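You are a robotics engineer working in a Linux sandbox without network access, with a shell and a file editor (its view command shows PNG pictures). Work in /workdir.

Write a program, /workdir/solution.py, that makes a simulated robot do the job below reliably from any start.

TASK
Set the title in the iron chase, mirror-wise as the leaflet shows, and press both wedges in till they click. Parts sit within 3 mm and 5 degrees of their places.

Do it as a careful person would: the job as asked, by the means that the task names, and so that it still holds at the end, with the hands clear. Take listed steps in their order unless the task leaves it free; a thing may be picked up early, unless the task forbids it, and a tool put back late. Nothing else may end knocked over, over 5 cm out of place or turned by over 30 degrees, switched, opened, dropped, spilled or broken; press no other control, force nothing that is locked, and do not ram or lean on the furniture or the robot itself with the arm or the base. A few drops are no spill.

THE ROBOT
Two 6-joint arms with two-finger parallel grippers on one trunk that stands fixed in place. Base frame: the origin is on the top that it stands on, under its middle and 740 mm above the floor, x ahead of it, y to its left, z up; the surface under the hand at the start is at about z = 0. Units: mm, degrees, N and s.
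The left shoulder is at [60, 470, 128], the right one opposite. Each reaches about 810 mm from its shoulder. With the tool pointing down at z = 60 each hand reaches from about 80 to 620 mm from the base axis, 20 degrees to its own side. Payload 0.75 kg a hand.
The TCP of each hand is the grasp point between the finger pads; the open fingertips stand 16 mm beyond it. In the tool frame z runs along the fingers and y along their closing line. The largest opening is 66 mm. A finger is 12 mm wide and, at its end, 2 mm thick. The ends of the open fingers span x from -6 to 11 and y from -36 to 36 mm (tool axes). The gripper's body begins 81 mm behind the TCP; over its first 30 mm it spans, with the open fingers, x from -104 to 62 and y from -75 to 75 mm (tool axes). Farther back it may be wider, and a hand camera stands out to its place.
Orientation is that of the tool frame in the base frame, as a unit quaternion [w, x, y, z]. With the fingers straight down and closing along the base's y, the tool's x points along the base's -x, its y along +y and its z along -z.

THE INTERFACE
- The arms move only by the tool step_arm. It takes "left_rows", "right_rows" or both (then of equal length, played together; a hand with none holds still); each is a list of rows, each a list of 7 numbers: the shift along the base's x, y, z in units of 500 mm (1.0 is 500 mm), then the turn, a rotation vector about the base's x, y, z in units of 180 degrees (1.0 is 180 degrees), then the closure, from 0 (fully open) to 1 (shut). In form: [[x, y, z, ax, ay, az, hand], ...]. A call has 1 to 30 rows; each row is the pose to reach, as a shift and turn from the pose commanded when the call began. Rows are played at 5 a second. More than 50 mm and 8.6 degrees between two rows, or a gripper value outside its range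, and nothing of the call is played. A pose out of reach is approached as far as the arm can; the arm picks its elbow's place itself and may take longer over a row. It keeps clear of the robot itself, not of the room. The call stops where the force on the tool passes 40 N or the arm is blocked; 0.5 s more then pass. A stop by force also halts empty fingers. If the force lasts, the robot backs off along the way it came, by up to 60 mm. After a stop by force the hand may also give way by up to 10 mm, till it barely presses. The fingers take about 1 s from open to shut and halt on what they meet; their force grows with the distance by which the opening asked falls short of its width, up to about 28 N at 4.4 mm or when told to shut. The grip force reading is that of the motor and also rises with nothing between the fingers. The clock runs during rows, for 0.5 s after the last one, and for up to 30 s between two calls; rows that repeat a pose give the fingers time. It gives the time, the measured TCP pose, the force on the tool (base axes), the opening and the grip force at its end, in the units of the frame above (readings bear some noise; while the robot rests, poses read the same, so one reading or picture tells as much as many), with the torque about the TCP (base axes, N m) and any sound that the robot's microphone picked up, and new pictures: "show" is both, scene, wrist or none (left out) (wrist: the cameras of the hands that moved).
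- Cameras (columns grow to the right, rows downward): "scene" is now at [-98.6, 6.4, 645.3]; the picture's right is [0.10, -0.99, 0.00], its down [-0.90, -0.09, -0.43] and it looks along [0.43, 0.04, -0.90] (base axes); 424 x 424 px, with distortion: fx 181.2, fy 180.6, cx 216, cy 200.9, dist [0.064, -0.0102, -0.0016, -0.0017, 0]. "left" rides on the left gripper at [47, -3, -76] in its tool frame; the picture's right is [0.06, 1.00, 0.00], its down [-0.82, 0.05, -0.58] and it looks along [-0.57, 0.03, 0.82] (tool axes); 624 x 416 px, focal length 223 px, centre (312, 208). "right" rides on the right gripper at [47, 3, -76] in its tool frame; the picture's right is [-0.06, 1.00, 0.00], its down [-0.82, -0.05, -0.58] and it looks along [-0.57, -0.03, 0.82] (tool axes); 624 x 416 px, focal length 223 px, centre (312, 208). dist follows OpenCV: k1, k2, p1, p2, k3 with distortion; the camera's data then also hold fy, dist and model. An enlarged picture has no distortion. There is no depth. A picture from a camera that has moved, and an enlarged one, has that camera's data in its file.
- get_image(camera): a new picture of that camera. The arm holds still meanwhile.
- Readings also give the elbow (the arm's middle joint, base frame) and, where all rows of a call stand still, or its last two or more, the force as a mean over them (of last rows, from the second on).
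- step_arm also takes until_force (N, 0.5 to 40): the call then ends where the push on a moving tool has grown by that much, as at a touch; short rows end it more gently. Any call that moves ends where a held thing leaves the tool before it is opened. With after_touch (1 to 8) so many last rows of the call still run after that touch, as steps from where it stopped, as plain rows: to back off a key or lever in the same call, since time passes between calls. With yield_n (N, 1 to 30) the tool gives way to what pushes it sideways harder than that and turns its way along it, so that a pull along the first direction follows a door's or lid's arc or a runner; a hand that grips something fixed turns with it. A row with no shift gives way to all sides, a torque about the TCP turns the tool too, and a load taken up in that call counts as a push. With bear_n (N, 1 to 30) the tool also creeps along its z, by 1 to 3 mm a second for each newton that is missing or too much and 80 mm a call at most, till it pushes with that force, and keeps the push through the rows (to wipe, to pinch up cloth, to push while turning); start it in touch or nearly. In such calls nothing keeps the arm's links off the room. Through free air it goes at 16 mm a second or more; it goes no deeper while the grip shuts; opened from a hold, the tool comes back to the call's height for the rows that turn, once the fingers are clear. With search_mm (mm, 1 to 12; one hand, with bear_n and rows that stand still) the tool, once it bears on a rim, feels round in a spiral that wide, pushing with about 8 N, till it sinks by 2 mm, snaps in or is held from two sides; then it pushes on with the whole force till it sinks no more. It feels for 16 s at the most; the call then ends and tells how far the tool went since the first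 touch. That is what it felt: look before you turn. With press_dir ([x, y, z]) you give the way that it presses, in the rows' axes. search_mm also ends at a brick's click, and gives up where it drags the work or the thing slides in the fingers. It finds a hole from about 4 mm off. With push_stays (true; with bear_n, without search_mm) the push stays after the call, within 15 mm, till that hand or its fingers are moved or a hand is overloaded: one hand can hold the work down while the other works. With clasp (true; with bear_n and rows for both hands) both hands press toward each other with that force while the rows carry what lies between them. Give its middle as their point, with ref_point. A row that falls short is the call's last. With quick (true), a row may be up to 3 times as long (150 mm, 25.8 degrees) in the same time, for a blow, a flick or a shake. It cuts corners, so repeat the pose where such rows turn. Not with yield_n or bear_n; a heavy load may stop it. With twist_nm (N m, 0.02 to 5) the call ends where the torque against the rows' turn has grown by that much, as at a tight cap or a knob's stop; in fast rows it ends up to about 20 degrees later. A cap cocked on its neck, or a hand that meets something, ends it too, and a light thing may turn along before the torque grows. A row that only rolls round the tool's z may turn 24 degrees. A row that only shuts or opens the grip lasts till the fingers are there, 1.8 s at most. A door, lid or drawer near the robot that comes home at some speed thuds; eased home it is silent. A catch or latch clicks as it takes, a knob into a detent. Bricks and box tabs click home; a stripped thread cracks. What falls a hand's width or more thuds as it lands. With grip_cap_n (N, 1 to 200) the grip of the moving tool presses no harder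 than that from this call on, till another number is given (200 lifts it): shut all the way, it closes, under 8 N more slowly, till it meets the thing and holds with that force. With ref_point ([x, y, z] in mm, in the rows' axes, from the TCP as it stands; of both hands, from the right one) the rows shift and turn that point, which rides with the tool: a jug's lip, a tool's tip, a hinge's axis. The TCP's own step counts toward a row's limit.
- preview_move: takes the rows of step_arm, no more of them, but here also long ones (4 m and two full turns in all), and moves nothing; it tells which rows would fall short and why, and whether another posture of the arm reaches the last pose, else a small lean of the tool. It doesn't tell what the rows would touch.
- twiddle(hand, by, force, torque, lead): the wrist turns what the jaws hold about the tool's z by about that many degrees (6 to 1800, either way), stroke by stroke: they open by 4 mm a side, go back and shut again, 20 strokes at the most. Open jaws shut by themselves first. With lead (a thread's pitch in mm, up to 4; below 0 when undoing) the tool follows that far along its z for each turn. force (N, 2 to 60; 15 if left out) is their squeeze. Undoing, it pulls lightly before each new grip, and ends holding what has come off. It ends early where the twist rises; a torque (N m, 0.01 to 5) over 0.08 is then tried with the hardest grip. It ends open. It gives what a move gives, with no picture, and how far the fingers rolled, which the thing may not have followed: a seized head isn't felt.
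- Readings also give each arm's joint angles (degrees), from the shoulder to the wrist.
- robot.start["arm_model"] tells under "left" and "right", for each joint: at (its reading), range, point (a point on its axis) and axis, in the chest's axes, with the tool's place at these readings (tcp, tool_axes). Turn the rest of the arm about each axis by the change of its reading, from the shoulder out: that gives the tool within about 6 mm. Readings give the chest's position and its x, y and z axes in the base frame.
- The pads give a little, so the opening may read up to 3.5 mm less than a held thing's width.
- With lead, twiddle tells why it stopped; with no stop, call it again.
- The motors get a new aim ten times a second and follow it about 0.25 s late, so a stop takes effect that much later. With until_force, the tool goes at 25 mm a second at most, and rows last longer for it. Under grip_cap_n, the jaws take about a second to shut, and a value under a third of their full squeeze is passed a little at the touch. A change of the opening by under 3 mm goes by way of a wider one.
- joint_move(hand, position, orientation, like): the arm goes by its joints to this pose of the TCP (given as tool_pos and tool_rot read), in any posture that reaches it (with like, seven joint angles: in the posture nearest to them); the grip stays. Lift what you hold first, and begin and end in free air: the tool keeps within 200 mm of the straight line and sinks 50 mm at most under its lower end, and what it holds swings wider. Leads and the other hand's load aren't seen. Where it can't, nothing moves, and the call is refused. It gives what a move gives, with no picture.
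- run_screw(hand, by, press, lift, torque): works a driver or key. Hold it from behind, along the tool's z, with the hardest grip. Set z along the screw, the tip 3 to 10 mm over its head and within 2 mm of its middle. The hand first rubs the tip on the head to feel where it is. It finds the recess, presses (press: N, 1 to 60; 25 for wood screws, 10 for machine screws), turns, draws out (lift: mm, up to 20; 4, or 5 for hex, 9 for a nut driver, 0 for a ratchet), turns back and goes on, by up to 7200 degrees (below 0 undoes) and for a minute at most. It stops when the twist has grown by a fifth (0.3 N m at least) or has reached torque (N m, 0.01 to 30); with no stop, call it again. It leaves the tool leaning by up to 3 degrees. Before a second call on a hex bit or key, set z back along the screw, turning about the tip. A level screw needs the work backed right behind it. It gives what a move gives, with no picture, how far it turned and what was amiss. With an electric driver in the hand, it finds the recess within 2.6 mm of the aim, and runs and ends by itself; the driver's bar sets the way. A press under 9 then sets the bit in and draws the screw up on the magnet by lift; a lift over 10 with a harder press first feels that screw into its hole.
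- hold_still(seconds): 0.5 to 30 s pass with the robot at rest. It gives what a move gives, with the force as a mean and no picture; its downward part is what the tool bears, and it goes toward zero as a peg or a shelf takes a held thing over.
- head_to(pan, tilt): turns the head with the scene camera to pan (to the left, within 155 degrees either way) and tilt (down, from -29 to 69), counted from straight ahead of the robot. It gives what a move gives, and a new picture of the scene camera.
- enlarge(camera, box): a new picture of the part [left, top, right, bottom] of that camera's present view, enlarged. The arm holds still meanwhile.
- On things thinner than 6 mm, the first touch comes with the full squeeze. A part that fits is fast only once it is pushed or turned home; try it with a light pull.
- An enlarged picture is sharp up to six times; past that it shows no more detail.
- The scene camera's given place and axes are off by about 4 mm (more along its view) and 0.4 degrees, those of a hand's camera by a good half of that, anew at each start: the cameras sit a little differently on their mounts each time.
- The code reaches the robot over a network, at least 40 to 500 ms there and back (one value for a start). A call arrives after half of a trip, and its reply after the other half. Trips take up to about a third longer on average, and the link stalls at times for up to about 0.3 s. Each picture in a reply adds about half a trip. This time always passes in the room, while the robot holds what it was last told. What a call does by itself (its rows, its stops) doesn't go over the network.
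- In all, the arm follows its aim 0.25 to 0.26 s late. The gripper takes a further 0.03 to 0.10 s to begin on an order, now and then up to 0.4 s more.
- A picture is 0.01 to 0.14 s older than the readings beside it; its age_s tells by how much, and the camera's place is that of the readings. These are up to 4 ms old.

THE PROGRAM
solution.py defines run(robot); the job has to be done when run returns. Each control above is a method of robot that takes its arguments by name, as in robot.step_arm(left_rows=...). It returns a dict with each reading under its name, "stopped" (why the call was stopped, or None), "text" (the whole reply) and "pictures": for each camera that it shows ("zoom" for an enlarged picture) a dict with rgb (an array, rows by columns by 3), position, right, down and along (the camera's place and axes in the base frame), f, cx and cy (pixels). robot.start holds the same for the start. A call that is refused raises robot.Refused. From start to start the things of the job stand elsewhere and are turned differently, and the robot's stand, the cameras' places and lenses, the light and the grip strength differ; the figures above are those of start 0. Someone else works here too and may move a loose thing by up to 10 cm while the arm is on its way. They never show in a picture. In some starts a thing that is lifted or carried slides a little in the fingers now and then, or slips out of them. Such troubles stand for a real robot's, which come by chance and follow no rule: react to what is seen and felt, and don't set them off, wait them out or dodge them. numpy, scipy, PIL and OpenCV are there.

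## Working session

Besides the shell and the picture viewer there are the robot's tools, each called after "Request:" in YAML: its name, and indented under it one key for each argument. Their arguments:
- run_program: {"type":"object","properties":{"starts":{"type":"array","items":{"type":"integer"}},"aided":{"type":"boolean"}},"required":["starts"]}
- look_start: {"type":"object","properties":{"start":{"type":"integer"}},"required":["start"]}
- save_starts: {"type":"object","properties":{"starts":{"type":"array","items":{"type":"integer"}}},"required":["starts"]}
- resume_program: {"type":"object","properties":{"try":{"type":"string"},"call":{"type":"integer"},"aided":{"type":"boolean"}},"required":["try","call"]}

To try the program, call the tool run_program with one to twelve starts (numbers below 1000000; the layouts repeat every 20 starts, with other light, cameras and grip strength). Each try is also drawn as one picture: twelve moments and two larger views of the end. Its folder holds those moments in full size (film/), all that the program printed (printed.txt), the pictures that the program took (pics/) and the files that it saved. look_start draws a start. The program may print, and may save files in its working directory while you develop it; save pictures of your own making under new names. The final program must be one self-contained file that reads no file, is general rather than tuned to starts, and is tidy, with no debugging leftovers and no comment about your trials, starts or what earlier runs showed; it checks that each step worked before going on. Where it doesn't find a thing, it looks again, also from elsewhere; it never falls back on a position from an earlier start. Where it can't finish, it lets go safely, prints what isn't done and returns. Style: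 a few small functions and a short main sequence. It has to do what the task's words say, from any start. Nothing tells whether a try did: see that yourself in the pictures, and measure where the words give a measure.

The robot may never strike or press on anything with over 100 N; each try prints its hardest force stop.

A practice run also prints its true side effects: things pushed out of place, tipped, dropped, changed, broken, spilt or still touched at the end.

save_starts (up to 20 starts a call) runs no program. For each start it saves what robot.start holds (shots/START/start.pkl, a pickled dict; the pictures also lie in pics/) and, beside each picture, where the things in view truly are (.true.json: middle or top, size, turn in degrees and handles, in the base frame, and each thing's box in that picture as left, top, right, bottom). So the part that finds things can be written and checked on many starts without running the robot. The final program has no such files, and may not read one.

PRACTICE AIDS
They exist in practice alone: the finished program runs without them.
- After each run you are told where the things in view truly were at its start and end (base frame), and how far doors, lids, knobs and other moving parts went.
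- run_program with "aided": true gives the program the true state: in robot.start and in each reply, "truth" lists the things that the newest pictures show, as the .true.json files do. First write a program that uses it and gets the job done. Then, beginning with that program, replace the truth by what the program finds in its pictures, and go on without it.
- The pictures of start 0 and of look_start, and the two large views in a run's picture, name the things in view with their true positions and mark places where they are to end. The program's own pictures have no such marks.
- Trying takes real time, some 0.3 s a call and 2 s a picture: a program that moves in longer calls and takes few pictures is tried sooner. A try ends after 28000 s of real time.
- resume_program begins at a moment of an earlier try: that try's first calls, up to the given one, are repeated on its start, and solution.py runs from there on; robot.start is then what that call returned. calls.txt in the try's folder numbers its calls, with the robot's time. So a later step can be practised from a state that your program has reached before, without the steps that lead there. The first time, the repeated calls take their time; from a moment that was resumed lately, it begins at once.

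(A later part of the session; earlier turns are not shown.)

```bash
cd /workdir && ls && wc -l src/*.py dev/hooks.py && grep -n heard runs/018_start0/log.txt | head -20
```

```text
__pycache__
build.sh
dev
pics
runs
shots
solution.py
src
start0
  136 src/p1_base.py
  231 src/p2_edges.py
  192 src/p3_find.py
  179 src/p4_arm.py
  171 src/p5_plan.py
  181 src/p6_job.py
   78 dev/hooks.py
 1168 total
29: 438.6 REPLY step_arm None {'heard': 'snap'}
66: 465.3 REPLY joint_move None {'heard': 'pop', 'stops so far': '1, the hardest at 45 N'}
117: 555.8 REPLY step_arm None {'heard': 'snap', 'stops so far': '1, the hardest at 45 N'}
162: 582.6 REPLY joint_move None {'heard': 'pop', 'stops so far': '2, the hardest at 45 N'}
164: 585.2 REPLY step_arm None {'heard': 'pop', 'stops so far': '2, the hardest at 45 N'}
213: 672.1 REPLY step_arm None {'heard': 'snap', 'stops so far': '2, the hardest at 45 N'}
317: 795.1 REPLY step_arm None {'heard': 'snap', 'stops so far': '3, the hardest at 45 N'}
362: 822.0 REPLY joint_move None {'heard': 'pop', 'stops so far': '4, the hardest at 46 N'}
412: 913.2 REPLY step_arm None {'heard': 'snap', 'stops so far': '4, the hardest at 46 N'}
467: 946.5 REPLY joint_move None {'heard': 'pop', 'stops so far': '5, the hardest at 46 N'}
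469: 948.8 REPLY step_arm None {'heard': 'pop', 'stops so far': '5, the hardest at 46 N'}
```

```bash
cd /workdir && cat src/p1*.py src/p2*.py
```

```text
"""Set the title in the iron chase, mirror-wise, and press both wedges home.

The scene camera finds the parts, the chase and what stands in the way. Every grasp and every
insertion is then steered by the hand camera, which measures part and chase against the hand.
Poses are 4 x 4 matrices; units are mm, degrees, N.
"""
from collections import Counter, namedtuple
from functools import cache, partial
from itertools import product

import cv2
import numpy as np
from numpy.lib.stride_tricks import sliding_window_view
from scipy.ndimage import gaussian_filter1d, grey_opening, maximum_filter, minimum_filter
from scipy.spatial.transform import Rotation

# ---------------------------------------------------------------------------------------------
# The job. The chase's frame lies under its middle: x toward the red marks, y toward the wide
# channel. A part's frame is the middle of its body, with the chase's axes once it is set.

CHASE = np.array([176.0, 110.0, 18.0])
FLOOR, CHAMFER_FOOT, CHANNEL_END = 8.0, 16.2, 72.4
TITLE_ROW, ORNAMENT_ROW = 24.0, -28.25
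CHANNELS = {TITLE_ROW: 15.7, ORNAMENT_ROW: 11.65}           # middle: half width
MARK_X = (76.2, 84.2)

Kind = namedtuple("Kind", "name size colour turns")         # turns: yaws that look alike
M = Kind("letter M", (29, 30, 20), "yellow", (0,))
U = Kind("letter U", (25, 30, 20), "yellow", (0,))
B = Kind("letter B", (23, 30, 20), "yellow", (0,))
L = Kind("letter L", (21, 30, 20), "yellow", (0,))
A = Kind("letter A", (27, 30, 20), "yellow", (0,))
ROSETTE = Kind("rosette", (22, 22, 20), "yellow", (0, 90, 180, 270))
SPACER = Kind("spacer", (52, 22, 20), "wood", (0, 180))
RED = Kind("red wedge", (16, 30, 22), "red", (0, 180))
ORANGE = Kind("orange wedge", (16, 22, 22), "orange", (0, 180))
KINDS = (M, U, B, L, A, ROSETTE, SPACER, RED, ORANGE)
WEDGES, TAPER = (RED, ORANGE), 0.1                          # a wedge is that much shorter at its foot

Part = namedtuple("Part", "kind pose")
Step = namedtuple("Step", "kind x y")                       # in the leaflet's order
STEPS = (Step(M, -57.2, TITLE_ROW), Step(U, -30.2, TITLE_ROW), Step(B, -5.9, TITLE_ROW),
         Step(L, 16.4, TITLE_ROW), Step(A, 40.7, TITLE_ROW), Step(RED, 63.8, TITLE_ROW),
         Step(SPACER, -45.8, ORNAMENT_ROW), Step(ROSETTE, -8.7, ORNAMENT_ROW),
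         Step(SPACER, 28.4, ORNAMENT_ROW), Step(ORANGE, 63.8, ORNAMENT_ROW))


def arc(x, y, rx, ry, first, last):
    return [(x + rx * np.cos(a), y + ry * np.sin(a)) for a in np.radians(np.linspace(first, last, 12))]


STROKE, RELIEF = 3.7, 3.0                                   # a glyph's width and height
GLYPHS = {                                                  # strokes on a type's face, mirrored
    M: [[(-9.5, -10), (-9.5, 10), (0, -4), (9.5, 10), (9.5, -10)]],
    U: [[(-7.1, 10.3)] + arc(0, -3.5, 7.1, 7, 180, 360) + [(7.1, 10.3)]],
    B: [[(6, 0.7), (6, 10.3)] + arc(0, 5.5, 4.8, 4.8, 90, 270) + [(6, 0.7), (6, -10.3)]
        + arc(-0.5, -4.8, 5.6, 5.5, 270, 90)],
    L: [[(5, 10.3), (5, -10.4), (-5.5, -10.4)]],
    A: [[(-8.2, -10.3), (0, 10), (8.2, -10.3)], [(-5, -3.7), (5, -3.7)]],
    ROSETTE: [arc(0, 0, 4.5, 4.5, 0, 360)]
    + [[(5 * np.cos(a), 5 * np.sin(a)), (7.3 * np.cos(a), 7.3 * np.sin(a))] for a in np.arange(8) * np.pi / 4],
}


class Trouble(Exception):
    """A step did not work out; the job goes on from a fresh look."""


# ---------------------------------------------------------------------------------------------
# Poses

X, Y, Z = np.eye(3)
DOWN = np.diag([-1.0, 1, -1])                               # the fingers point down, closing along y
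inv = np.linalg.inv


def unit(v):
    return v / np.maximum(np.linalg.norm(v, axis=-1, keepdims=True), 1e-9)


def pose(position=(0, 0, 0), rotation=np.eye(3)):
    T = np.eye(4)
    T[:3, :3], T[:3, 3] = rotation, position
    return T


def turn(rotvec):
    return Rotation.from_rotvec(rotvec, degrees=True).as_matrix()


def rotvec_of(rotation):
    return Rotation.from_matrix(rotation[:3, :3]).as_rotvec(degrees=True)


def flat(x, y, z=0.0, yaw=0.0):
    return pose((x, y, z), turn(Z * yaw))


def yaw_of(T):
    return np.degrees(np.arctan2(T[1, 0] - T[0, 1], T[0, 0] + T[1, 1]))


def wrap(angle):
    return (angle + 180) % 360 - 180


def moved(T, points):
    return points @ T[:3, :3].T + T[:3, 3]


def shifted(T, shift):
    return pose(shift) @ T


def nudged(T, twist):
    """T, turned about its own origin by twist[3:] and shifted by twist[:3], in the outer axes."""
    return pose(T[:3, 3] + twist[:3], turn(twist[3:]) @ T[:3, :3])


def gap(T, goal):
    """The twist that takes T to goal."""
    return np.r_[goal[:3, 3] - T[:3, 3], rotvec_of(goal[:3, :3] @ T[:3, :3].T)]


def line(start, goal, shift=25.0, angle=5.5, spin=0.0):
    """Poses in even steps from start to goal, which spin by that much about z on the way."""
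    twist = gap(nudged(start, np.r_[0, 0, 0, 0, 0, spin]), goal)
    count = int(max(np.linalg.norm(twist[:3]) / shift, np.linalg.norm(twist[3:] + Z * spin) / angle)) + 1
    return [nudged(nudged(start, np.r_[0, 0, 0, 0, 0, share * spin]), share * twist)
            for share in np.arange(1, count + 1) / count]


def corners(size):
    return np.array([(x, y, z) for x in (-1, 1) for y in (-1, 1) for z in (-1, 1)]) * np.array(size) / 2


# ---------------------------------------------------------------------------------------------
# Pictures, and fitting a known shape to the edges in them

LIGHT, REDNESS, YELLOWNESS = np.eye(3)                      # the three tones of a pixel
WARMTH = REDNESS + 0.4 * YELLOWNESS
GREYNESS = 1.5 * (REDNESS - YELLOWNESS)


def tones(rgb):
    """Log brightness and log colour ratios, counted from those of the green mat."""
    rgb = rgb.astype(np.float32) + 10
    r, g, b = np.log(rgb).transpose(2, 0, 1)
    tone = np.dstack([np.log(rgb.mean(2)), r - g, g - b])
    lit = tone[::3, ::3].reshape(-1, 3)
    lit = lit[lit[:, 0] >= np.percentile(lit[:, 0], 90) - 0.9]
    mat = np.median(lit[lit[:, 1] <= np.percentile(lit[:, 1], 20)], 0)
    return tone - np.median(lit[np.abs(lit[:, 1] - mat[1]) <= 0.05], 0)


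def camera_pose(picture):
    axes = np.column_stack([picture["right"], picture["down"], picture["along"]])
    return pose(picture["position"], Rotation.from_matrix(axes).as_matrix())


def pixels(picture, camera, points):
    seen = moved(inv(camera), points)
    return seen[..., :2] / np.maximum(seen[..., 2:], 1) * picture["f"] + (picture["cx"], picture["cy"])


def finger_outlines(opening):
    """Each finger's outline as the hand's camera sees it, in the tool's frame: down its inner edge,
    across its tip, up its outer edge and round its carrier."""
    outline = np.array([(-12.5, 2.2, -24), (-1.2, -0.4, 15), (8.5, -0.4, 15), (8.5, 1.1, 15), (17.2, 15.8, -24),
                        (18, 120, -24), (-20, 120, -50), (-20, 3.9, -50)])
    return [(outline + Y * opening / 2) * (1, side, 1) for side in (-1, 1)]


class View:
    """A picture without distortion. tool and opening tell where a hand camera's fingers are."""

    def __init__(self, tone, lens, camera, tool=None, opening=0.0):
        self.tone, self.lens, self.camera, self.tool, self.opening = tone, lens, camera, tool, opening
        hidden = np.pad(np.zeros(np.subtract(tone.shape[:2], 2), np.uint8), 1, constant_values=1)
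        if tool is not None:
            cv2.fillPoly(hidden, [np.int32(self.project(moved(tool, finger))) for finger in finger_outlines(opening)], 1)
        self.hidden = cv2.dilate(hidden, np.ones((7, 7))) > 0

    @property
    def eye(self):
        return self.camera[:3, 3]

    def project(self, points):
        return pixels(self.lens, self.camera, points) - 0.5

    def at(self, uv):
        uv = uv.astype(np.float32)
        return cv2.remap(self.tone, uv[..., 0], uv[..., 1], cv2.INTER_LINEAR, borderMode=cv2.BORDER_REPLICATE)

    def plan(self, frame, xs, ys):
        """The tones on a grid in a frame's x-y plane; rows go with xs, columns with ys."""
        grid = np.stack(np.meshgrid(xs, ys, [0.0], indexing="ij"), -1)[:, :, 0]
        return self.at(self.project(moved(frame, grid)))

    def sees(self, points, boxes=()):
        """Which points lie in the picture, and behind neither a finger nor a (pose, size) box."""
        u, v = np.int32(self.project(points).clip(0, np.subtract(self.hidden.shape[::-1], 1))).T
        free = ~self.hidden[v, u]
        for T, size in boxes:
            eye = moved(inv(T), self.eye)
            ray = moved(inv(T), points) - eye + 1e-9
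            planes = (np.array([-1, 1])[:, None, None] * (np.array(size) / 2 + (1, 1, RELIEF)) - eye) / ray
            enters, leaves = planes.min(0).max(1), planes.max(0).min(1)
            free &= (enters > leaves) | (enters > 1)
        return free


def edge(a, b, high, tone, pitch):
    """Points from a to b on an edge where the tone rises in the direction high."""
    a, b = np.array(a, float), np.array(b, float)
    count = max(4, round(np.linalg.norm(b - a) / pitch))
    points = a + (b - a) * ((np.arange(count) + 1) / (count + 1))[:, None]
    return np.hstack([points, np.tile(np.r_[unit(b - a), high, tone], (count, 1))])


def sides(x, y, half_x, half_y):
    """A rectangle's sides as (one end, other end, outward direction)."""
    middle = np.array([x, y, 0.0])
    for out, far, along in ((X, half_x, Y * half_y), (Y, half_y, X * half_x)):
        for sign in (-1, 1):
            yield middle + sign * out * far - along, middle + sign * out * far + along, sign * out


def chase_edges(eye):
    """The chase's edges that show from eye: its outline, the dark channel walls, the red marks."""
    top, edges = Z * CHASE[2], []
    for a, b, out in sides(0, 0, *CHASE[:2] / 2):
        if (eye - a) @ out > 0.06 * eye[2]:
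            inset = top - 0.3 * out - 0.3 * Z
            edges += [edge(a + inset, b + inset, -out, LIGHT + GREYNESS, 3), edge(a, b, 0 * out, LIGHT, 4)]
        else:
            inset = top - 0.1 * out - 0.4 * Z
            edges.append(edge(a + inset, b + inset, -out, GREYNESS, 3))
    for row, half in CHANNELS.items():
        for a, b, out in sides(0, row, CHANNEL_END, half):
            slant, pitch = (a - eye) @ out / eye[2], 4 if out[1] else 2
            if slant > 0.08 or out[0] and slant > -0.6:
                edges.append(edge(a + Z * CHAMFER_FOOT, b + Z * CHAMFER_FOOT, out, LIGHT, pitch))
            if slant > 0.08:
                edges.append(edge(a + Z * FLOOR, b + Z * FLOOR, -out, LIGHT, 1.5 * pitch))
        for a, b, out in sides(np.mean(MARK_X), row, np.ptp(MARK_X) / 2, 8):
            edges.append(edge(a + top, b + top, -out, 0.5 * REDNESS, 2))
    return np.vstack(edges)


def part_edges(kind, eye):
    """A part's edges that show from eye: its outline and its creases. A type's face is dark."""
    half, edges = np.array(kind.size) / 2 - 0.1, []
    faces = [sign * axis for axis in (X, Y, Z) for sign in (-1, 1)]
    shows = [eye @ face > half @ np.abs(face) for face in faces]
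    outline = 0.5 * REDNESS + 0.7 * YELLOWNESS if kind in GLYPHS else WARMTH + 0.25 * LIGHT
    for i, one in enumerate(faces):
        for j, other in enumerate(faces[:i]):
            middle, along = (one + other) * half, np.cross(one, other) * half
            if not along.any() or not (shows[i] or shows[j]):
                continue
            if shows[i] != shows[j]:
                edges.append(edge(middle - along, middle + along, -middle, outline, 1.2))
            elif kind not in GLYPHS:
                edges.append(edge(middle - along, middle + along, np.zeros(3), LIGHT, 1.2))
            elif one[2] > 0:
                rim = middle - 0.5 * other + 0.2 * Z
                edges.append(edge(rim - along, rim + along, other, LIGHT + 0.5 * YELLOWNESS, 1.2))
    edges = np.vstack(edges)
    if kind in WEDGES:
        edges[:, 0] *= 1 - TAPER * (0.5 - edges[:, 2] / kind.size[2])
    return edges


def finger_edges(opening, eye):
    """The edges of the dark fingers near their tips."""
    return np.vstack([edge(finger[k], finger[k + 1], high * np.sign(finger[0, 1]) * Y + (k == 3) * X, LIGHT, 1)
                      for finger in finger_outlines(opening) for k, high in ((0, -1), (1, -1), (3, 1))])


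def edge_profiles(view, edges, T, freedom, boxes):
    """For the visible edge points: how each moves across its edge (pixels per unit of freedom),
    the offsets (pixels) searched across it, how strong a fitting edge is at each offset, and
    along which axis its edge runs (-1 for a crease, which may be too faint to see)."""
    edges = edges(moved(inv(T), view.eye))
    edges = edges[view.sees(moved(T, edges[:, :3]), boxes)]
    if len(edges) < 15:
        return None
    points = moved(T, edges[:, :3])
    uv = view.project(points)
    along = unit(view.project(points + 0.1 * edges[:, 3:6] @ T[:3, :3].T) - uv)
    across = along[:, ::-1] * (1, -1)
    rise = np.sign(((view.project(points + 0.01 * edges[:, 6:9] @ T[:3, :3].T) - uv) * across).sum(1))
    motions = freedom[:, None, :3] + np.cross(np.radians(freedom[:, None, 3:]), points - T[:3, 3])
    slope = ((view.project(points + 0.01 * motions) - uv) * across).sum(2).T / 0.01
    reach = np.clip(3.5 * np.linalg.norm(slope, axis=1).max(), 8, 80) // 1
    offsets = np.arange(-reach, reach + 0.1, 0.5)
    line = uv[:, None] + across[:, None] * offsets[:, None]
    tone = sum(view.at(line + k * along[:, None]) for k in (-2, -1, 0, 1, 2)) / 5
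    step = 6 * gaussian_filter1d(np.einsum("nsc,nc->ns", tone, edges[:, 9:]), 1.6, order=1, mode="nearest")
    strength = np.where(rise[:, None] == 0, np.abs(step), step * rise[:, None])
    return slope, offsets, strength, np.where(rise == 0, -1, np.abs(edges[:, 3:6]).argmax(1))


def edge_peaks(offsets, strength):
    """Where the profiles peak (between samples too), and how much each peak counts."""
    before, after = np.roll(strength, 1, 1), np.roll(strength, -1, 1)
    peak = (strength > before) & (strength >= after) & (strength > 0.04)
    peak[:, [0, -1]] = False
    where = offsets + 0.25 * (after - before) / np.maximum(2 * strength - before - after, 1e-6) * peak
    rival = maximum_filter(strength, (1, 13))
    return where, peak * np.tanh(strength / 0.2) * (strength / np.maximum(rival, 1e-6)) ** 2


def best_guess(slope, offsets, worth):
    """The setting of the freedoms that lays most points on edges, by narrowing random trials."""
    rng = np.random.default_rng(0)
    count, n = 1200, slope.shape[1]
    trials = 1.3 * rng.standard_normal((3 * count, n))
    for _ in range(6):
        shifts = trials @ slope.T
        blur = np.clip(0.22 * np.median(shifts.std(0)), 0.7, 6)
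        near = np.tanh(gaussian_filter1d(worth, 2 * blur, mode="constant") * 5 * blur)
        index = np.rint(2 * (shifts - offsets[0])).astype(int).clip(0, len(offsets) - 1)
        score = near[np.arange(len(slope)), index].mean(1) - 0.004 * (trials ** 2).sum(1)
        best = trials[np.argsort(-score)[:40]]
        spread = 0.6 * (best - best.mean(0)).T @ rng.standard_normal((40, count)) / np.sqrt(40)
        trials = best[rng.integers(40, size=count)] + spread.T
    return best[0]


Fit = namedtuple("Fit", "pose used support doubt")


def fit_edges(view, edges, start, freedom, boxes=()):
    """Fit a shape's pose. freedom lists the twists (one standard deviation each) by which it may
    differ from start. Gives the pose, how much of each freedom it took, the share of the visible
    edge points that lie on an edge (the lesser of lengthwise and crosswise), and the doubt (mm)
    left in its position."""
    n = len(freedom)
    used, room = np.zeros(n), np.eye(n)
    for stage in range(4):
        profiles = edge_profiles(view, edges, nudged(start, used @ freedom), room @ freedom, boxes)
        if profiles is None:
            return Fit(start, 0 * used, 0.0, np.full(3, 99.0))
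        slope, offsets, strength, axis = profiles
        where, worth = edge_peaks(offsets, strength)
        change = best_guess(slope, offsets, worth) if stage < 2 else np.zeros(n)
        rows = np.arange(len(slope))
        for width in ((3, 2, 1.5), (2, 1.5, 1), (1.5, 1, 1), (1, 0.8, 0.8))[stage]:
            miss = where - (slope @ change)[:, None]
            weight = worth / (1 + (miss / width) ** 2) ** 2
            pick = weight.argmax(1)
            miss, weight = miss[rows, pick], weight[rows, pick]
            normal = slope.T @ (slope * weight[:, None]) / (2 * width) ** 2 + room @ room.T
            pull = slope.T @ (weight * miss) / (2 * width) ** 2 - room @ (used + change @ room)
            change = change + np.linalg.solve(normal, pull)
        used = used + change @ room
        spread = room.T @ inv(normal) @ room
        room = np.linalg.cholesky(inv(inv(25 * spread + 0.01 * np.eye(n)) + 4 * np.eye(n))).T
    T = nudged(start, used @ freedom)
    own = freedom[:, :3] @ T[:3, :3]
    on_edge = (np.abs(miss) < 1.5) & (worth[rows, pick] > 0.25)
    support = min((on_edge[axis == k].sum() + 2) / (np.sum(axis == k) + 2) for k in (0, 1))
    return Fit(T, used, support, np.sqrt(np.diag(own.T @ spread @ own)))
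```

```bash
cd /workdir && cat src/p3*.py src/p4*.py
```

```text
# ---------------------------------------------------------------------------------------------
# Finding things with the scene camera

BENCH_X, BENCH_Y = np.arange(-40.0, 620), np.arange(-420.0, 520)
LEAFLET_SLOPE = 2.45
Found = namedtuple("Found", "kind pose score")


def bench_view(robot):
    """Six enlarged pictures, joined into one that looks straight down at one pixel to the mm."""
    wide = robot.head_to(pan=0, tilt=60)["pictures"]["scene"]
    grid = np.stack(np.meshgrid(BENCH_X, BENCH_Y, [0.0], indexing="ij"), -1)[:, :, 0]
    tone, weight = 0, 1e-6
    for v in (-0.13, 0.22):
        for u in (-0.52, -0.1, 0.32):
            box = (np.array([u, v, u, v]) + (-0.25, -0.25, 0.25, 0.25)) * wide["f"] + (wide["cx"], wide["cy"]) * 2
            tile = robot.enlarge(camera="scene", box=[round(b) for b in box])["pictures"]["zoom"]
            view = View(tones(tile["rgb"]), tile, camera_pose(tile))
            uv = view.project(grid)
            share = np.minimum(uv, len(view.tone) - 1 - uv).min(-1, keepdims=True).clip(0, 40)
            tone, weight = tone + share * view.at(uv), weight + share
    eye = view.eye
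    lens = dict(f=eye[2], cx=eye[1] - BENCH_Y[0] + 0.5, cy=eye[0] - BENCH_X[0] + 0.5)
    return View(np.float32(tone / weight), lens, pose(eye, np.column_stack([Y, X, -Z])))


def warm(tone):
    """1 where the tone is that of brass, wood or a wedge, 0 on the mat."""
    return np.clip((tone @ WARMTH - 0.08) / 0.14, 0, 1).astype(np.float32)


def foreign(tone):
    """1 where the tone is not that of the mat."""
    return np.clip((np.hypot(tone[..., 1], 0.5 * tone[..., 2]) - 0.05) / 0.06, 0, 1).astype(np.float32)


def turned_grid(reach, pitch, yaw):
    """A square grid's points, in the axes of a thing that is turned by yaw."""
    ticks = np.arange(-reach, reach + 1, pitch)
    return np.stack(np.meshgrid(ticks, ticks, indexing="ij"), -1) @ turn(Z * yaw)[:2, :2]


def contrast(inside, around):
    return (inside / inside.sum() - around / around.sum()).astype(np.float32)


def peak_of(scores):
    return scores.max(), np.array(np.unravel_index(scores.argmax(), scores.shape))


def find_chase(view):
    """The chase's pose: a slab of its size on the mat, with two red marks at one end."""
    xs, ys = np.arange(-100.0, 640, 3), np.arange(-440.0, 520, 3)
    tone = view.plan(pose(Z * CHASE[2]), xs, ys)
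    slab, red = foreign(tone), np.clip((tone[..., 1] - 0.5 * tone[..., 2] - 0.3) / 0.4, 0, 1)
    best = (-1, None)
    for yaw in range(0, 360, 4):
        local = turned_grid(120, 3, yaw)
        beyond = (np.abs(local) - CHASE[:2] / 2).max(-1)
        off_mark = np.min([(np.abs(local - (np.mean(MARK_X), row)) - (4, 8)).max(-1) for row in CHANNELS], 0)
        scores = cv2.matchTemplate(slab, contrast(beyond < 0, (beyond > 6) & (beyond < 18)), cv2.TM_CCORR)
        scores += 0.5 * cv2.matchTemplate(red, contrast(off_mark < 1, (off_mark > 3) & (off_mark < 6)), cv2.TM_CCORR)
        score, (i, j) = peak_of(scores)
        if score > best[0]:
            best = (score, flat(xs[i] + 120, ys[j] + 120, 0, yaw))
    fit = fit_edges(view, chase_edges, best[1], np.diag([2.5, 2.5, 0.5, 0.1, 0.1, 2]))
    if best[0] < 0.9:
        raise Trouble("the chase is not seen")
    return flat(*fit.pose[:2, 3], 0, yaw_of(fit.pose))


def match_outline(view, warmth, kind, spot):
    """The pose near spot in which a part's silhouette covers most warm pixels and leaves fewest."""
    best = Found(kind, None, -1)
    middle = view.project(spot)
    patch = cv2.getRectSubPix(warmth, (125, 125), tuple(middle))
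    for yaw in range(0, 180, 5):
        T = flat(*spot, yaw)
        outline = np.float32(view.project(moved(T, corners(kind.size))) - middle + 48)
        inside = cv2.fillConvexPoly(np.zeros((97, 97), np.uint8), np.int32(cv2.convexHull(outline) * 8), 1, shift=3)
        around = cv2.dilate(inside, np.ones((9, 9))) - inside
        score, at = peak_of(cv2.matchTemplate(patch, contrast(inside, around), cv2.TM_CCORR))
        if score > best.score:
            best = Found(kind, shifted(T, np.r_[at - 14, 0] * (1 - spot[2] / view.eye[2])), score)
    return best


@cache
def face_patterns(kind):
    """A type's face at many yaws: the yaws, which pixels are face, and the glyph's pattern on them."""
    picture = np.zeros((161, 161), np.float32)
    for stroke in GLYPHS[kind]:
        cv2.polylines(picture, [np.int32(np.rint(np.array(stroke) * 4 + 80))], False, 1, round(4 * STROKE))
    picture = cv2.GaussianBlur(picture, (0, 0), 2.5)
    yaws = np.arange(0, 360 // len(kind.turns), 4)
    local = np.float32([turned_grid(20, 1, yaw).reshape(-1, 2) for yaw in yaws])
    face = np.float32((np.abs(local) < np.array(kind.size[:2]) / 2 - 1).all(-1))
    glyph = cv2.remap(picture, local * 4 + 80, None, cv2.INTER_LINEAR) * face
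    return yaws, face, unit(glyph - face * (glyph.sum(1) / face.sum(1))[:, None])


def match_glyph(view, kind, spot, reach=10):
    """The pose near spot in which a type's face correlates best with the picture."""
    yaws, face, glyph = face_patterns(kind)
    ticks = np.arange(-20.0 - reach, 21 + reach)
    light = view.plan(pose(spot + Z * (kind.size[2] / 2 + 0.8 * RELIEF)), ticks, ticks)[..., 0]
    patches = sliding_window_view(light, (41, 41)).reshape(-1, 41 * 41)
    spread = patches ** 2 @ face.T - (patches @ face.T) ** 2 / face.sum(1)
    score, (at, yaw) = peak_of(patches @ glyph.T / np.sqrt(spread.clip(1)))
    shift = np.array(divmod(at, 2 * reach + 1)) - reach
    return Found(kind, flat(*spot + np.r_[shift, 0], yaws[yaw]), score)


def colour_of(tone):
    """The colour of a patch of warm pixels."""
    _, redness, yellowness = np.median(tone, 0)
    if redness > 0.5:
        return "red" if redness - 0.5 * yellowness > 0.8 else "orange"
    return "yellow" if yellowness > 0.8 else "wood"


def find_parts(view, chase, wanted):
    """The likeliest parts on the mat outside the chase; wanted counts them by kind."""
    warmth = warm(view.tone)
    blob = cv2.GaussianBlur(warmth, (0, 0), 7) - cv2.GaussianBlur(foreign(view.tone), (0, 0), 24)
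    found = []
    for i, j in np.argwhere((blob > 0.25) & (blob == maximum_filter(blob, 21))):
        spot = np.array([BENCH_X[i], BENCH_Y[j], 0])
        spot += (view.eye - spot) * 11 / view.eye[2]
        near = np.s_[max(i - 7, 0):i + 8, max(j - 7, 0):j + 8]
        if (np.abs(moved(inv(chase), spot)) < CHASE / 2 + 5)[:2].all() or warmth[near].mean() < 0.5:
            continue
        colour = colour_of(view.tone[near][warmth[near] > 0.5])
        for kind in wanted:
            spot[2] = kind.size[2] / 2
            if kind in GLYPHS:
                found.append(match_glyph(view, kind, spot))
            elif kind.colour == colour:
                found.append(match_outline(view, warmth, kind, spot))
    parts = []
    for kind, T, score in sorted(found, key=lambda part: -part.score):
        apart = all(np.linalg.norm(gap(T, other.pose)[:2]) > 17 for other in parts)
        if score > 0.75 and apart and sum(other.kind == kind for other in parts) < wanted[kind]:
            parts.append(Part(kind, T))
    return parts


def slots(step):
    """The poses, in the chase's frame, in which a step's part looks right."""
    return [flat(step.x, step.y, FLOOR + step.kind.size[2] / 2, yaw) for yaw in step.kind.turns]


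def find_set(view, chase, step):
    """A step's part, posed in the chase's frame, if it is seen in its slot."""
    kind, slot = step.kind, slots(step)[0]
    if kind in GLYPHS:
        found = match_glyph(view, kind, (chase @ slot)[:3, 3], reach=6)
        there = inv(chase) @ found.pose
        right = found.score > 0.75 and any((np.abs(gap(there, T)) < (4.5, 3, 1, 1, 1, 8)).all() for T in slots(step))
        return Part(kind, there) if right else None
    xs, ys = (np.arange(4 - side / 2, side / 2 - 3) for side in kind.size[:2])
    top = view.plan(chase @ shifted(slot, Z * kind.size[2] / 2), xs, ys).reshape(-1, 3)
    return Part(kind, slot) if warm(top).mean() > 0.9 and colour_of(top) == kind.colour else None


def outline_on_bench(points):
    return np.int32(cv2.convexHull(np.float32(points[:, 1::-1] - (BENCH_Y[0], BENCH_X[0]))))


def standing_heights(view, boxes):
    """How high things may stand on each mm of the bench, the (pose, size) boxes left out.
    Wide things at the back are the wall and the leaflets that lean on it. Any other thing is as
    high as the mat is hidden behind it, and tall only near its front."""
    hidden = np.uint8(cv2.blur(foreign(view.tone), (5, 5)) > 0.6)
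    for T, size in boxes:
        outline = view.project(moved(T, corners(np.add(size, (8, 8, 4)))))
        cv2.fillConvexPoly(hidden, np.int32(cv2.convexHull(np.float32(outline))), 0)
    shadow = View(hidden, view.lens, view.camera)
    above, below = ([shadow.plan(pose(Z * z), BENCH_X, BENCH_Y) for z in levels] for levels in (range(0, 200, 5), range(-45, 0, 5)))
    heights = np.minimum(5.0 * np.minimum.accumulate(above).sum(0), 95 - 55 * np.min(below, 0))
    heights[:, :45] = 95 * (heights[:, :45] > 0)            # what these hide is off the map
    back = cv2.morphologyEx(np.min(above, 0) * (BENCH_X > 250)[:, None], cv2.MORPH_OPEN, np.ones((1, 71)))
    foot = np.where(back.any(0), back.argmax(0), len(back))
    wall = int(np.percentile(foot, 85))
    heights[np.arange(len(back))[:, None] > minimum_filter(foot, 31) - 4] = 0
    flank = maximum_filter(foot, 9) - minimum_filter(foot, 9) > 7
    foot = grey_opening(np.where(flank, wall, foot), 45)
    heights = heights.clip(min=LEAFLET_SLOPE * (np.arange(len(back))[:, None] - minimum_filter(foot, 7)))
    heights[wall:] = 400
    return heights


# ---------------------------------------------------------------------------------------------
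# An arm: soft joints with friction, readings that are off, and a camera that tells by how much

JOINTS = [0, 1, 3, 4, 5, 6]
JOINT_DOUBT = np.array([0.7, 1, 1, 2, 2.5, 4])              # how far a joint may be from its reading
SAG = np.array([0, 0.14, 0.11, 0, 0, 0])                    # a command must lead its joint by this times its lever,
FRICTION = np.array([0.17, 0.7, 0.45, 0.15, 0.1, 0.28])     # and this much more the way that it moves
WIDEST, FINGERTIP = 66.0, np.array([2.5, 0, 16])
HAND_VIEW = [84, 0, 540, 304]                               # the fingers and what lies below them


class Arm:
    def __init__(self, robot, side):
        self.robot, self.side = robot, side
        model, chest = robot.start["arm_model"][side], np.array(robot.start["chest position"])
        self.at, self.limits = np.array(model["at"])[JOINTS], np.array(model["range"])[JOINTS]
        self.axes, self.pivots = unit(np.array(model["axis"])[JOINTS]), np.array(model["point"])[JOINTS] + chest
        self.home = pose(model["tcp"] + chest, Rotation.from_matrix(np.transpose(model["tool_axes"])).as_matrix())
        self.trim, self.looked_from = np.zeros(6), np.zeros(3)
        self.error, self.doubt = np.zeros(6), 1.0           # true minus read joints; share of JOINT_DOUBT
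        self.closure, self.load = 0.0, None                 # load: the held Part, posed in the tool's frame
        self.read(robot.start)
        self.command = self.forward(self.q)[0]
        self.camera = self.camera_mount(robot.start["pictures"][side])

    def camera_mount(self, picture):
        """The camera's pose in the tool's frame, corrected by where it sees the fingers."""
        view = View(tones(picture["rgb"]), picture, inv(self.tool) @ camera_pose(picture))
        fit = fit_edges(view, partial(finger_edges, self.opening), np.eye(4), np.diag([2.5, 2.5, 2.5, 0.2, 0.2, 0.2]))
        return inv(fit.pose) @ view.camera if fit.support > 0.6 else view.camera

    def forward(self, q):
        """The tool's pose at joint angles q, and its twist for a degree of each joint."""
        T, axes, pivots = np.eye(4), [], []
        for rotation, axis, pivot in zip(turn(self.axes * (q - self.at)[:, None]), self.axes, self.pivots):
            axes.append(T[:3, :3] @ axis)
            pivots.append(moved(T, pivot))
            T = T @ pose(pivot - rotation @ pivot, rotation)
        T = T @ self.home
        return T, np.hstack([np.radians(np.cross(axes, T[:3, 3] - pivots)), axes])

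    def joints(self, goal, q=None):
        """The joint angles for a tool pose, found from q on; None if it is out of reach."""
        fresh, q = q is None, self.at if q is None else q
        for _ in range(20):
            T, twists = self.forward(q)
            step = np.linalg.solve(twists.T, gap(T, goal))
            q = q + step / max(1, np.abs(step[:5]).max() / 25)
            if np.abs(step).max() < 0.05:
                return wrap(q) if fresh else q
        return None

    def reaches(self, q):
        """Whether these joint angles keep away from the joints' ends and from a straight elbow."""
        return q is not None and (np.abs(q - self.limits.mean(1)) < np.ptp(self.limits, axis=1) / 2 - 9).all() and q[2] > 28

    def read(self, reply):
        w, *xyz = reply[self.side + "_tool_rot"]
        reading = pose(reply[self.side + "_tool_pos"], Rotation.from_quat([*xyz, w]).as_matrix())
        q = np.array(reply[self.side + "_joint angles"])[JOINTS]
        finer = self.joints(reading, q)
        self.q, self.opening = q if finer is None else finer, reply[self.side + "_grip_width"]

    @property
    def tool(self):
        """Where the tool truly is, as far as known."""
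        return self.forward(self.q + self.error)[0]

    def lead(self, q, way):
        """The command that brings the joints to rest at q when they come that way."""
        return q + SAG * self.forward(q)[1][:, 2] + self.trim + way * FRICTION

    def commands(self, path):
        """The commands that lead the tool along a path of poses against sag and friction, and
        the way that each joint moves last."""
        q, way, commands = self.q, np.zeros(6), []
        for T in path:
            goal = self.joints(T, q + self.error)
            if goal is None:
                raise Trouble("a pose is out of reach")
            step = goal - self.error - q
            way, q = np.where(np.abs(step) > 0.04, (np.sign(step), q + step), (way, q))
            commands.append(self.lead(q, way))
        return commands, way

    def rows(self, poses):
        rows, last = [], np.zeros(3)
        for T in poses:
            shift, spin = gap(self.command, T).reshape(2, 3)
            last = min(spin, spin - 360 * unit(spin), key=lambda way: np.linalg.norm(way - last))
            rows.append([*shift / 500, *last / 180, self.closure])
        return {self.side + "_rows": rows}

    def objection(self, path):
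        """Why the robot would not play this path, or None."""
        try:
            commands = self.commands(path)[0]
        except Trouble as trouble:
            return str(trouble)
        poses = [self.forward(q)[0] for q in commands[::-(len(commands) // 30 + 1)][::-1]]
        text = self.robot.preview_move(**self.rows(poses))["text"]
        return text if "fall short" in text else None

    def play(self, poses, **options):
        poses = [T for a, b in zip([self.command] + poses, poses) for T in line(a, b, 48, 8.3)]
        for first in range(0, len(poses), 20):
            reply = self.robot.step_arm(**self.rows(poses[first:first + 20]), **options)
            self.command = poses[:first + 20][-1]
            self.read(reply)
            if reply["stopped"]:
                self.anchor()
                raise Trouble(f"the {self.side} arm stopped: {reply['stopped']}")
        return reply

    def follow(self, path, touching=False):
        """Move along a path. In free air, learn the sag from where the joints stop."""
        if self.objection(path):
            raise Trouble(f"the {self.side} arm can't go there")
        (commands, way), before = self.commands(path), self.q
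        self.play([self.forward(q)[0] for q in commands + commands[-1:]])
        if not touching:
            share = min(0.25 + np.abs(self.q - before)[1:3].max() / 50, 0.7)
            self.trim += share * np.abs(way) * (commands[-1] - self.lead(self.q, way)).clip(-0.8, 0.8)

    def go(self, goal, step=10.0, touching=False):
        self.follow(line(self.tool, goal, step, step / 4), touching)

    def is_at(self, goal, slack):
        """Whether the tool is within slack mm of a pose, and about as near in degrees."""
        return (np.abs(gap(self.tool, goal)) < slack * np.array([1, 1, 1.5, 1, 1, 0.8])).all()

    def settle(self, goal, slack):
        for _ in range(4):
            if not self.is_at(goal, slack):
                self.go(goal)

    def grip(self, opening):
        self.closure = float(np.clip(1 - opening / WIDEST, 0, 1))
        self.play([self.command] * 2)

    def anchor(self):
        """Make the command known again, after a stop or at the start, by giving it in full."""
        self.command = self.forward(self.lead(self.q, 0))[0]
        *xyz, w = Rotation.from_matrix(self.command[:3, :3]).as_quat()
        self.read(self.robot.joint_move(hand=self.side, position=list(self.command[:3, 3]), orientation=[w, *xyz]))

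    def look(self):
        picture = self.robot.enlarge(camera=self.side, box=HAND_VIEW)["pictures"]["zoom"]
        return View(tones(picture["rgb"]), picture, self.tool @ self.camera, self.tool, self.opening)

    def locate(self, view, edges, start, boxes, first):
        """Fit a thing on the bench in the hand's view, which also tells the joints' errors. Gives
        its pose, or None. first: whether the last look was at something else."""
        way = np.linalg.norm(view.tool[:3, 3] - self.looked_from)
        doubt = JOINT_DOUBT * (self.doubt if first else 0.1 + way / 600)
        twists = -self.forward(self.q + self.error)[1] * doubt[:, None]
        twists[:, :3] += np.cross(np.radians(twists[:, 3:]), start[:3, 3] - view.tool[:3, 3])
        own = np.diag([3, 3, 1, 0.2, 0.2, 2.5] if first else [0.6, 0.6, 0.4, 0.1, 0.1, 0.4])
        fit = fit_edges(view, edges, start, np.vstack([twists, own]), boxes)
        if fit.support < 0.55 or first and fit.doubt.max() > 1.5:
            return None
        self.error += fit.used[:6] * doubt
        self.doubt, self.looked_from = max(0.35, 0.7 * self.doubt), view.tool[:3, 3]
        found = self.tool @ inv(view.tool) @ fit.pose
        view.tool, view.camera = self.tool, self.tool @ self.camera
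        return found

    def check_load(self, view):
        """Measure how the held part sits in the fingers now; False if it is not seen."""
        kind, held = self.load
        for doubts, enough in (([1, 0.6, 1, 0.4, 2, 0.4], 0.7), ([5, 1, 5, 1, 10, 8], 0.8), ([1, 0.6, 1, 0.4, 2, 0.4], 0.55)):
            freedom = np.diag(doubts).reshape(6, 2, 3) @ view.tool[:3, :3].T
            fit = fit_edges(view, partial(part_edges, kind), view.tool @ held, freedom.reshape(6, 6))
            if fit.support > enough:
                self.load = Part(kind, inv(view.tool) @ fit.pose)
                return True
        return False
```

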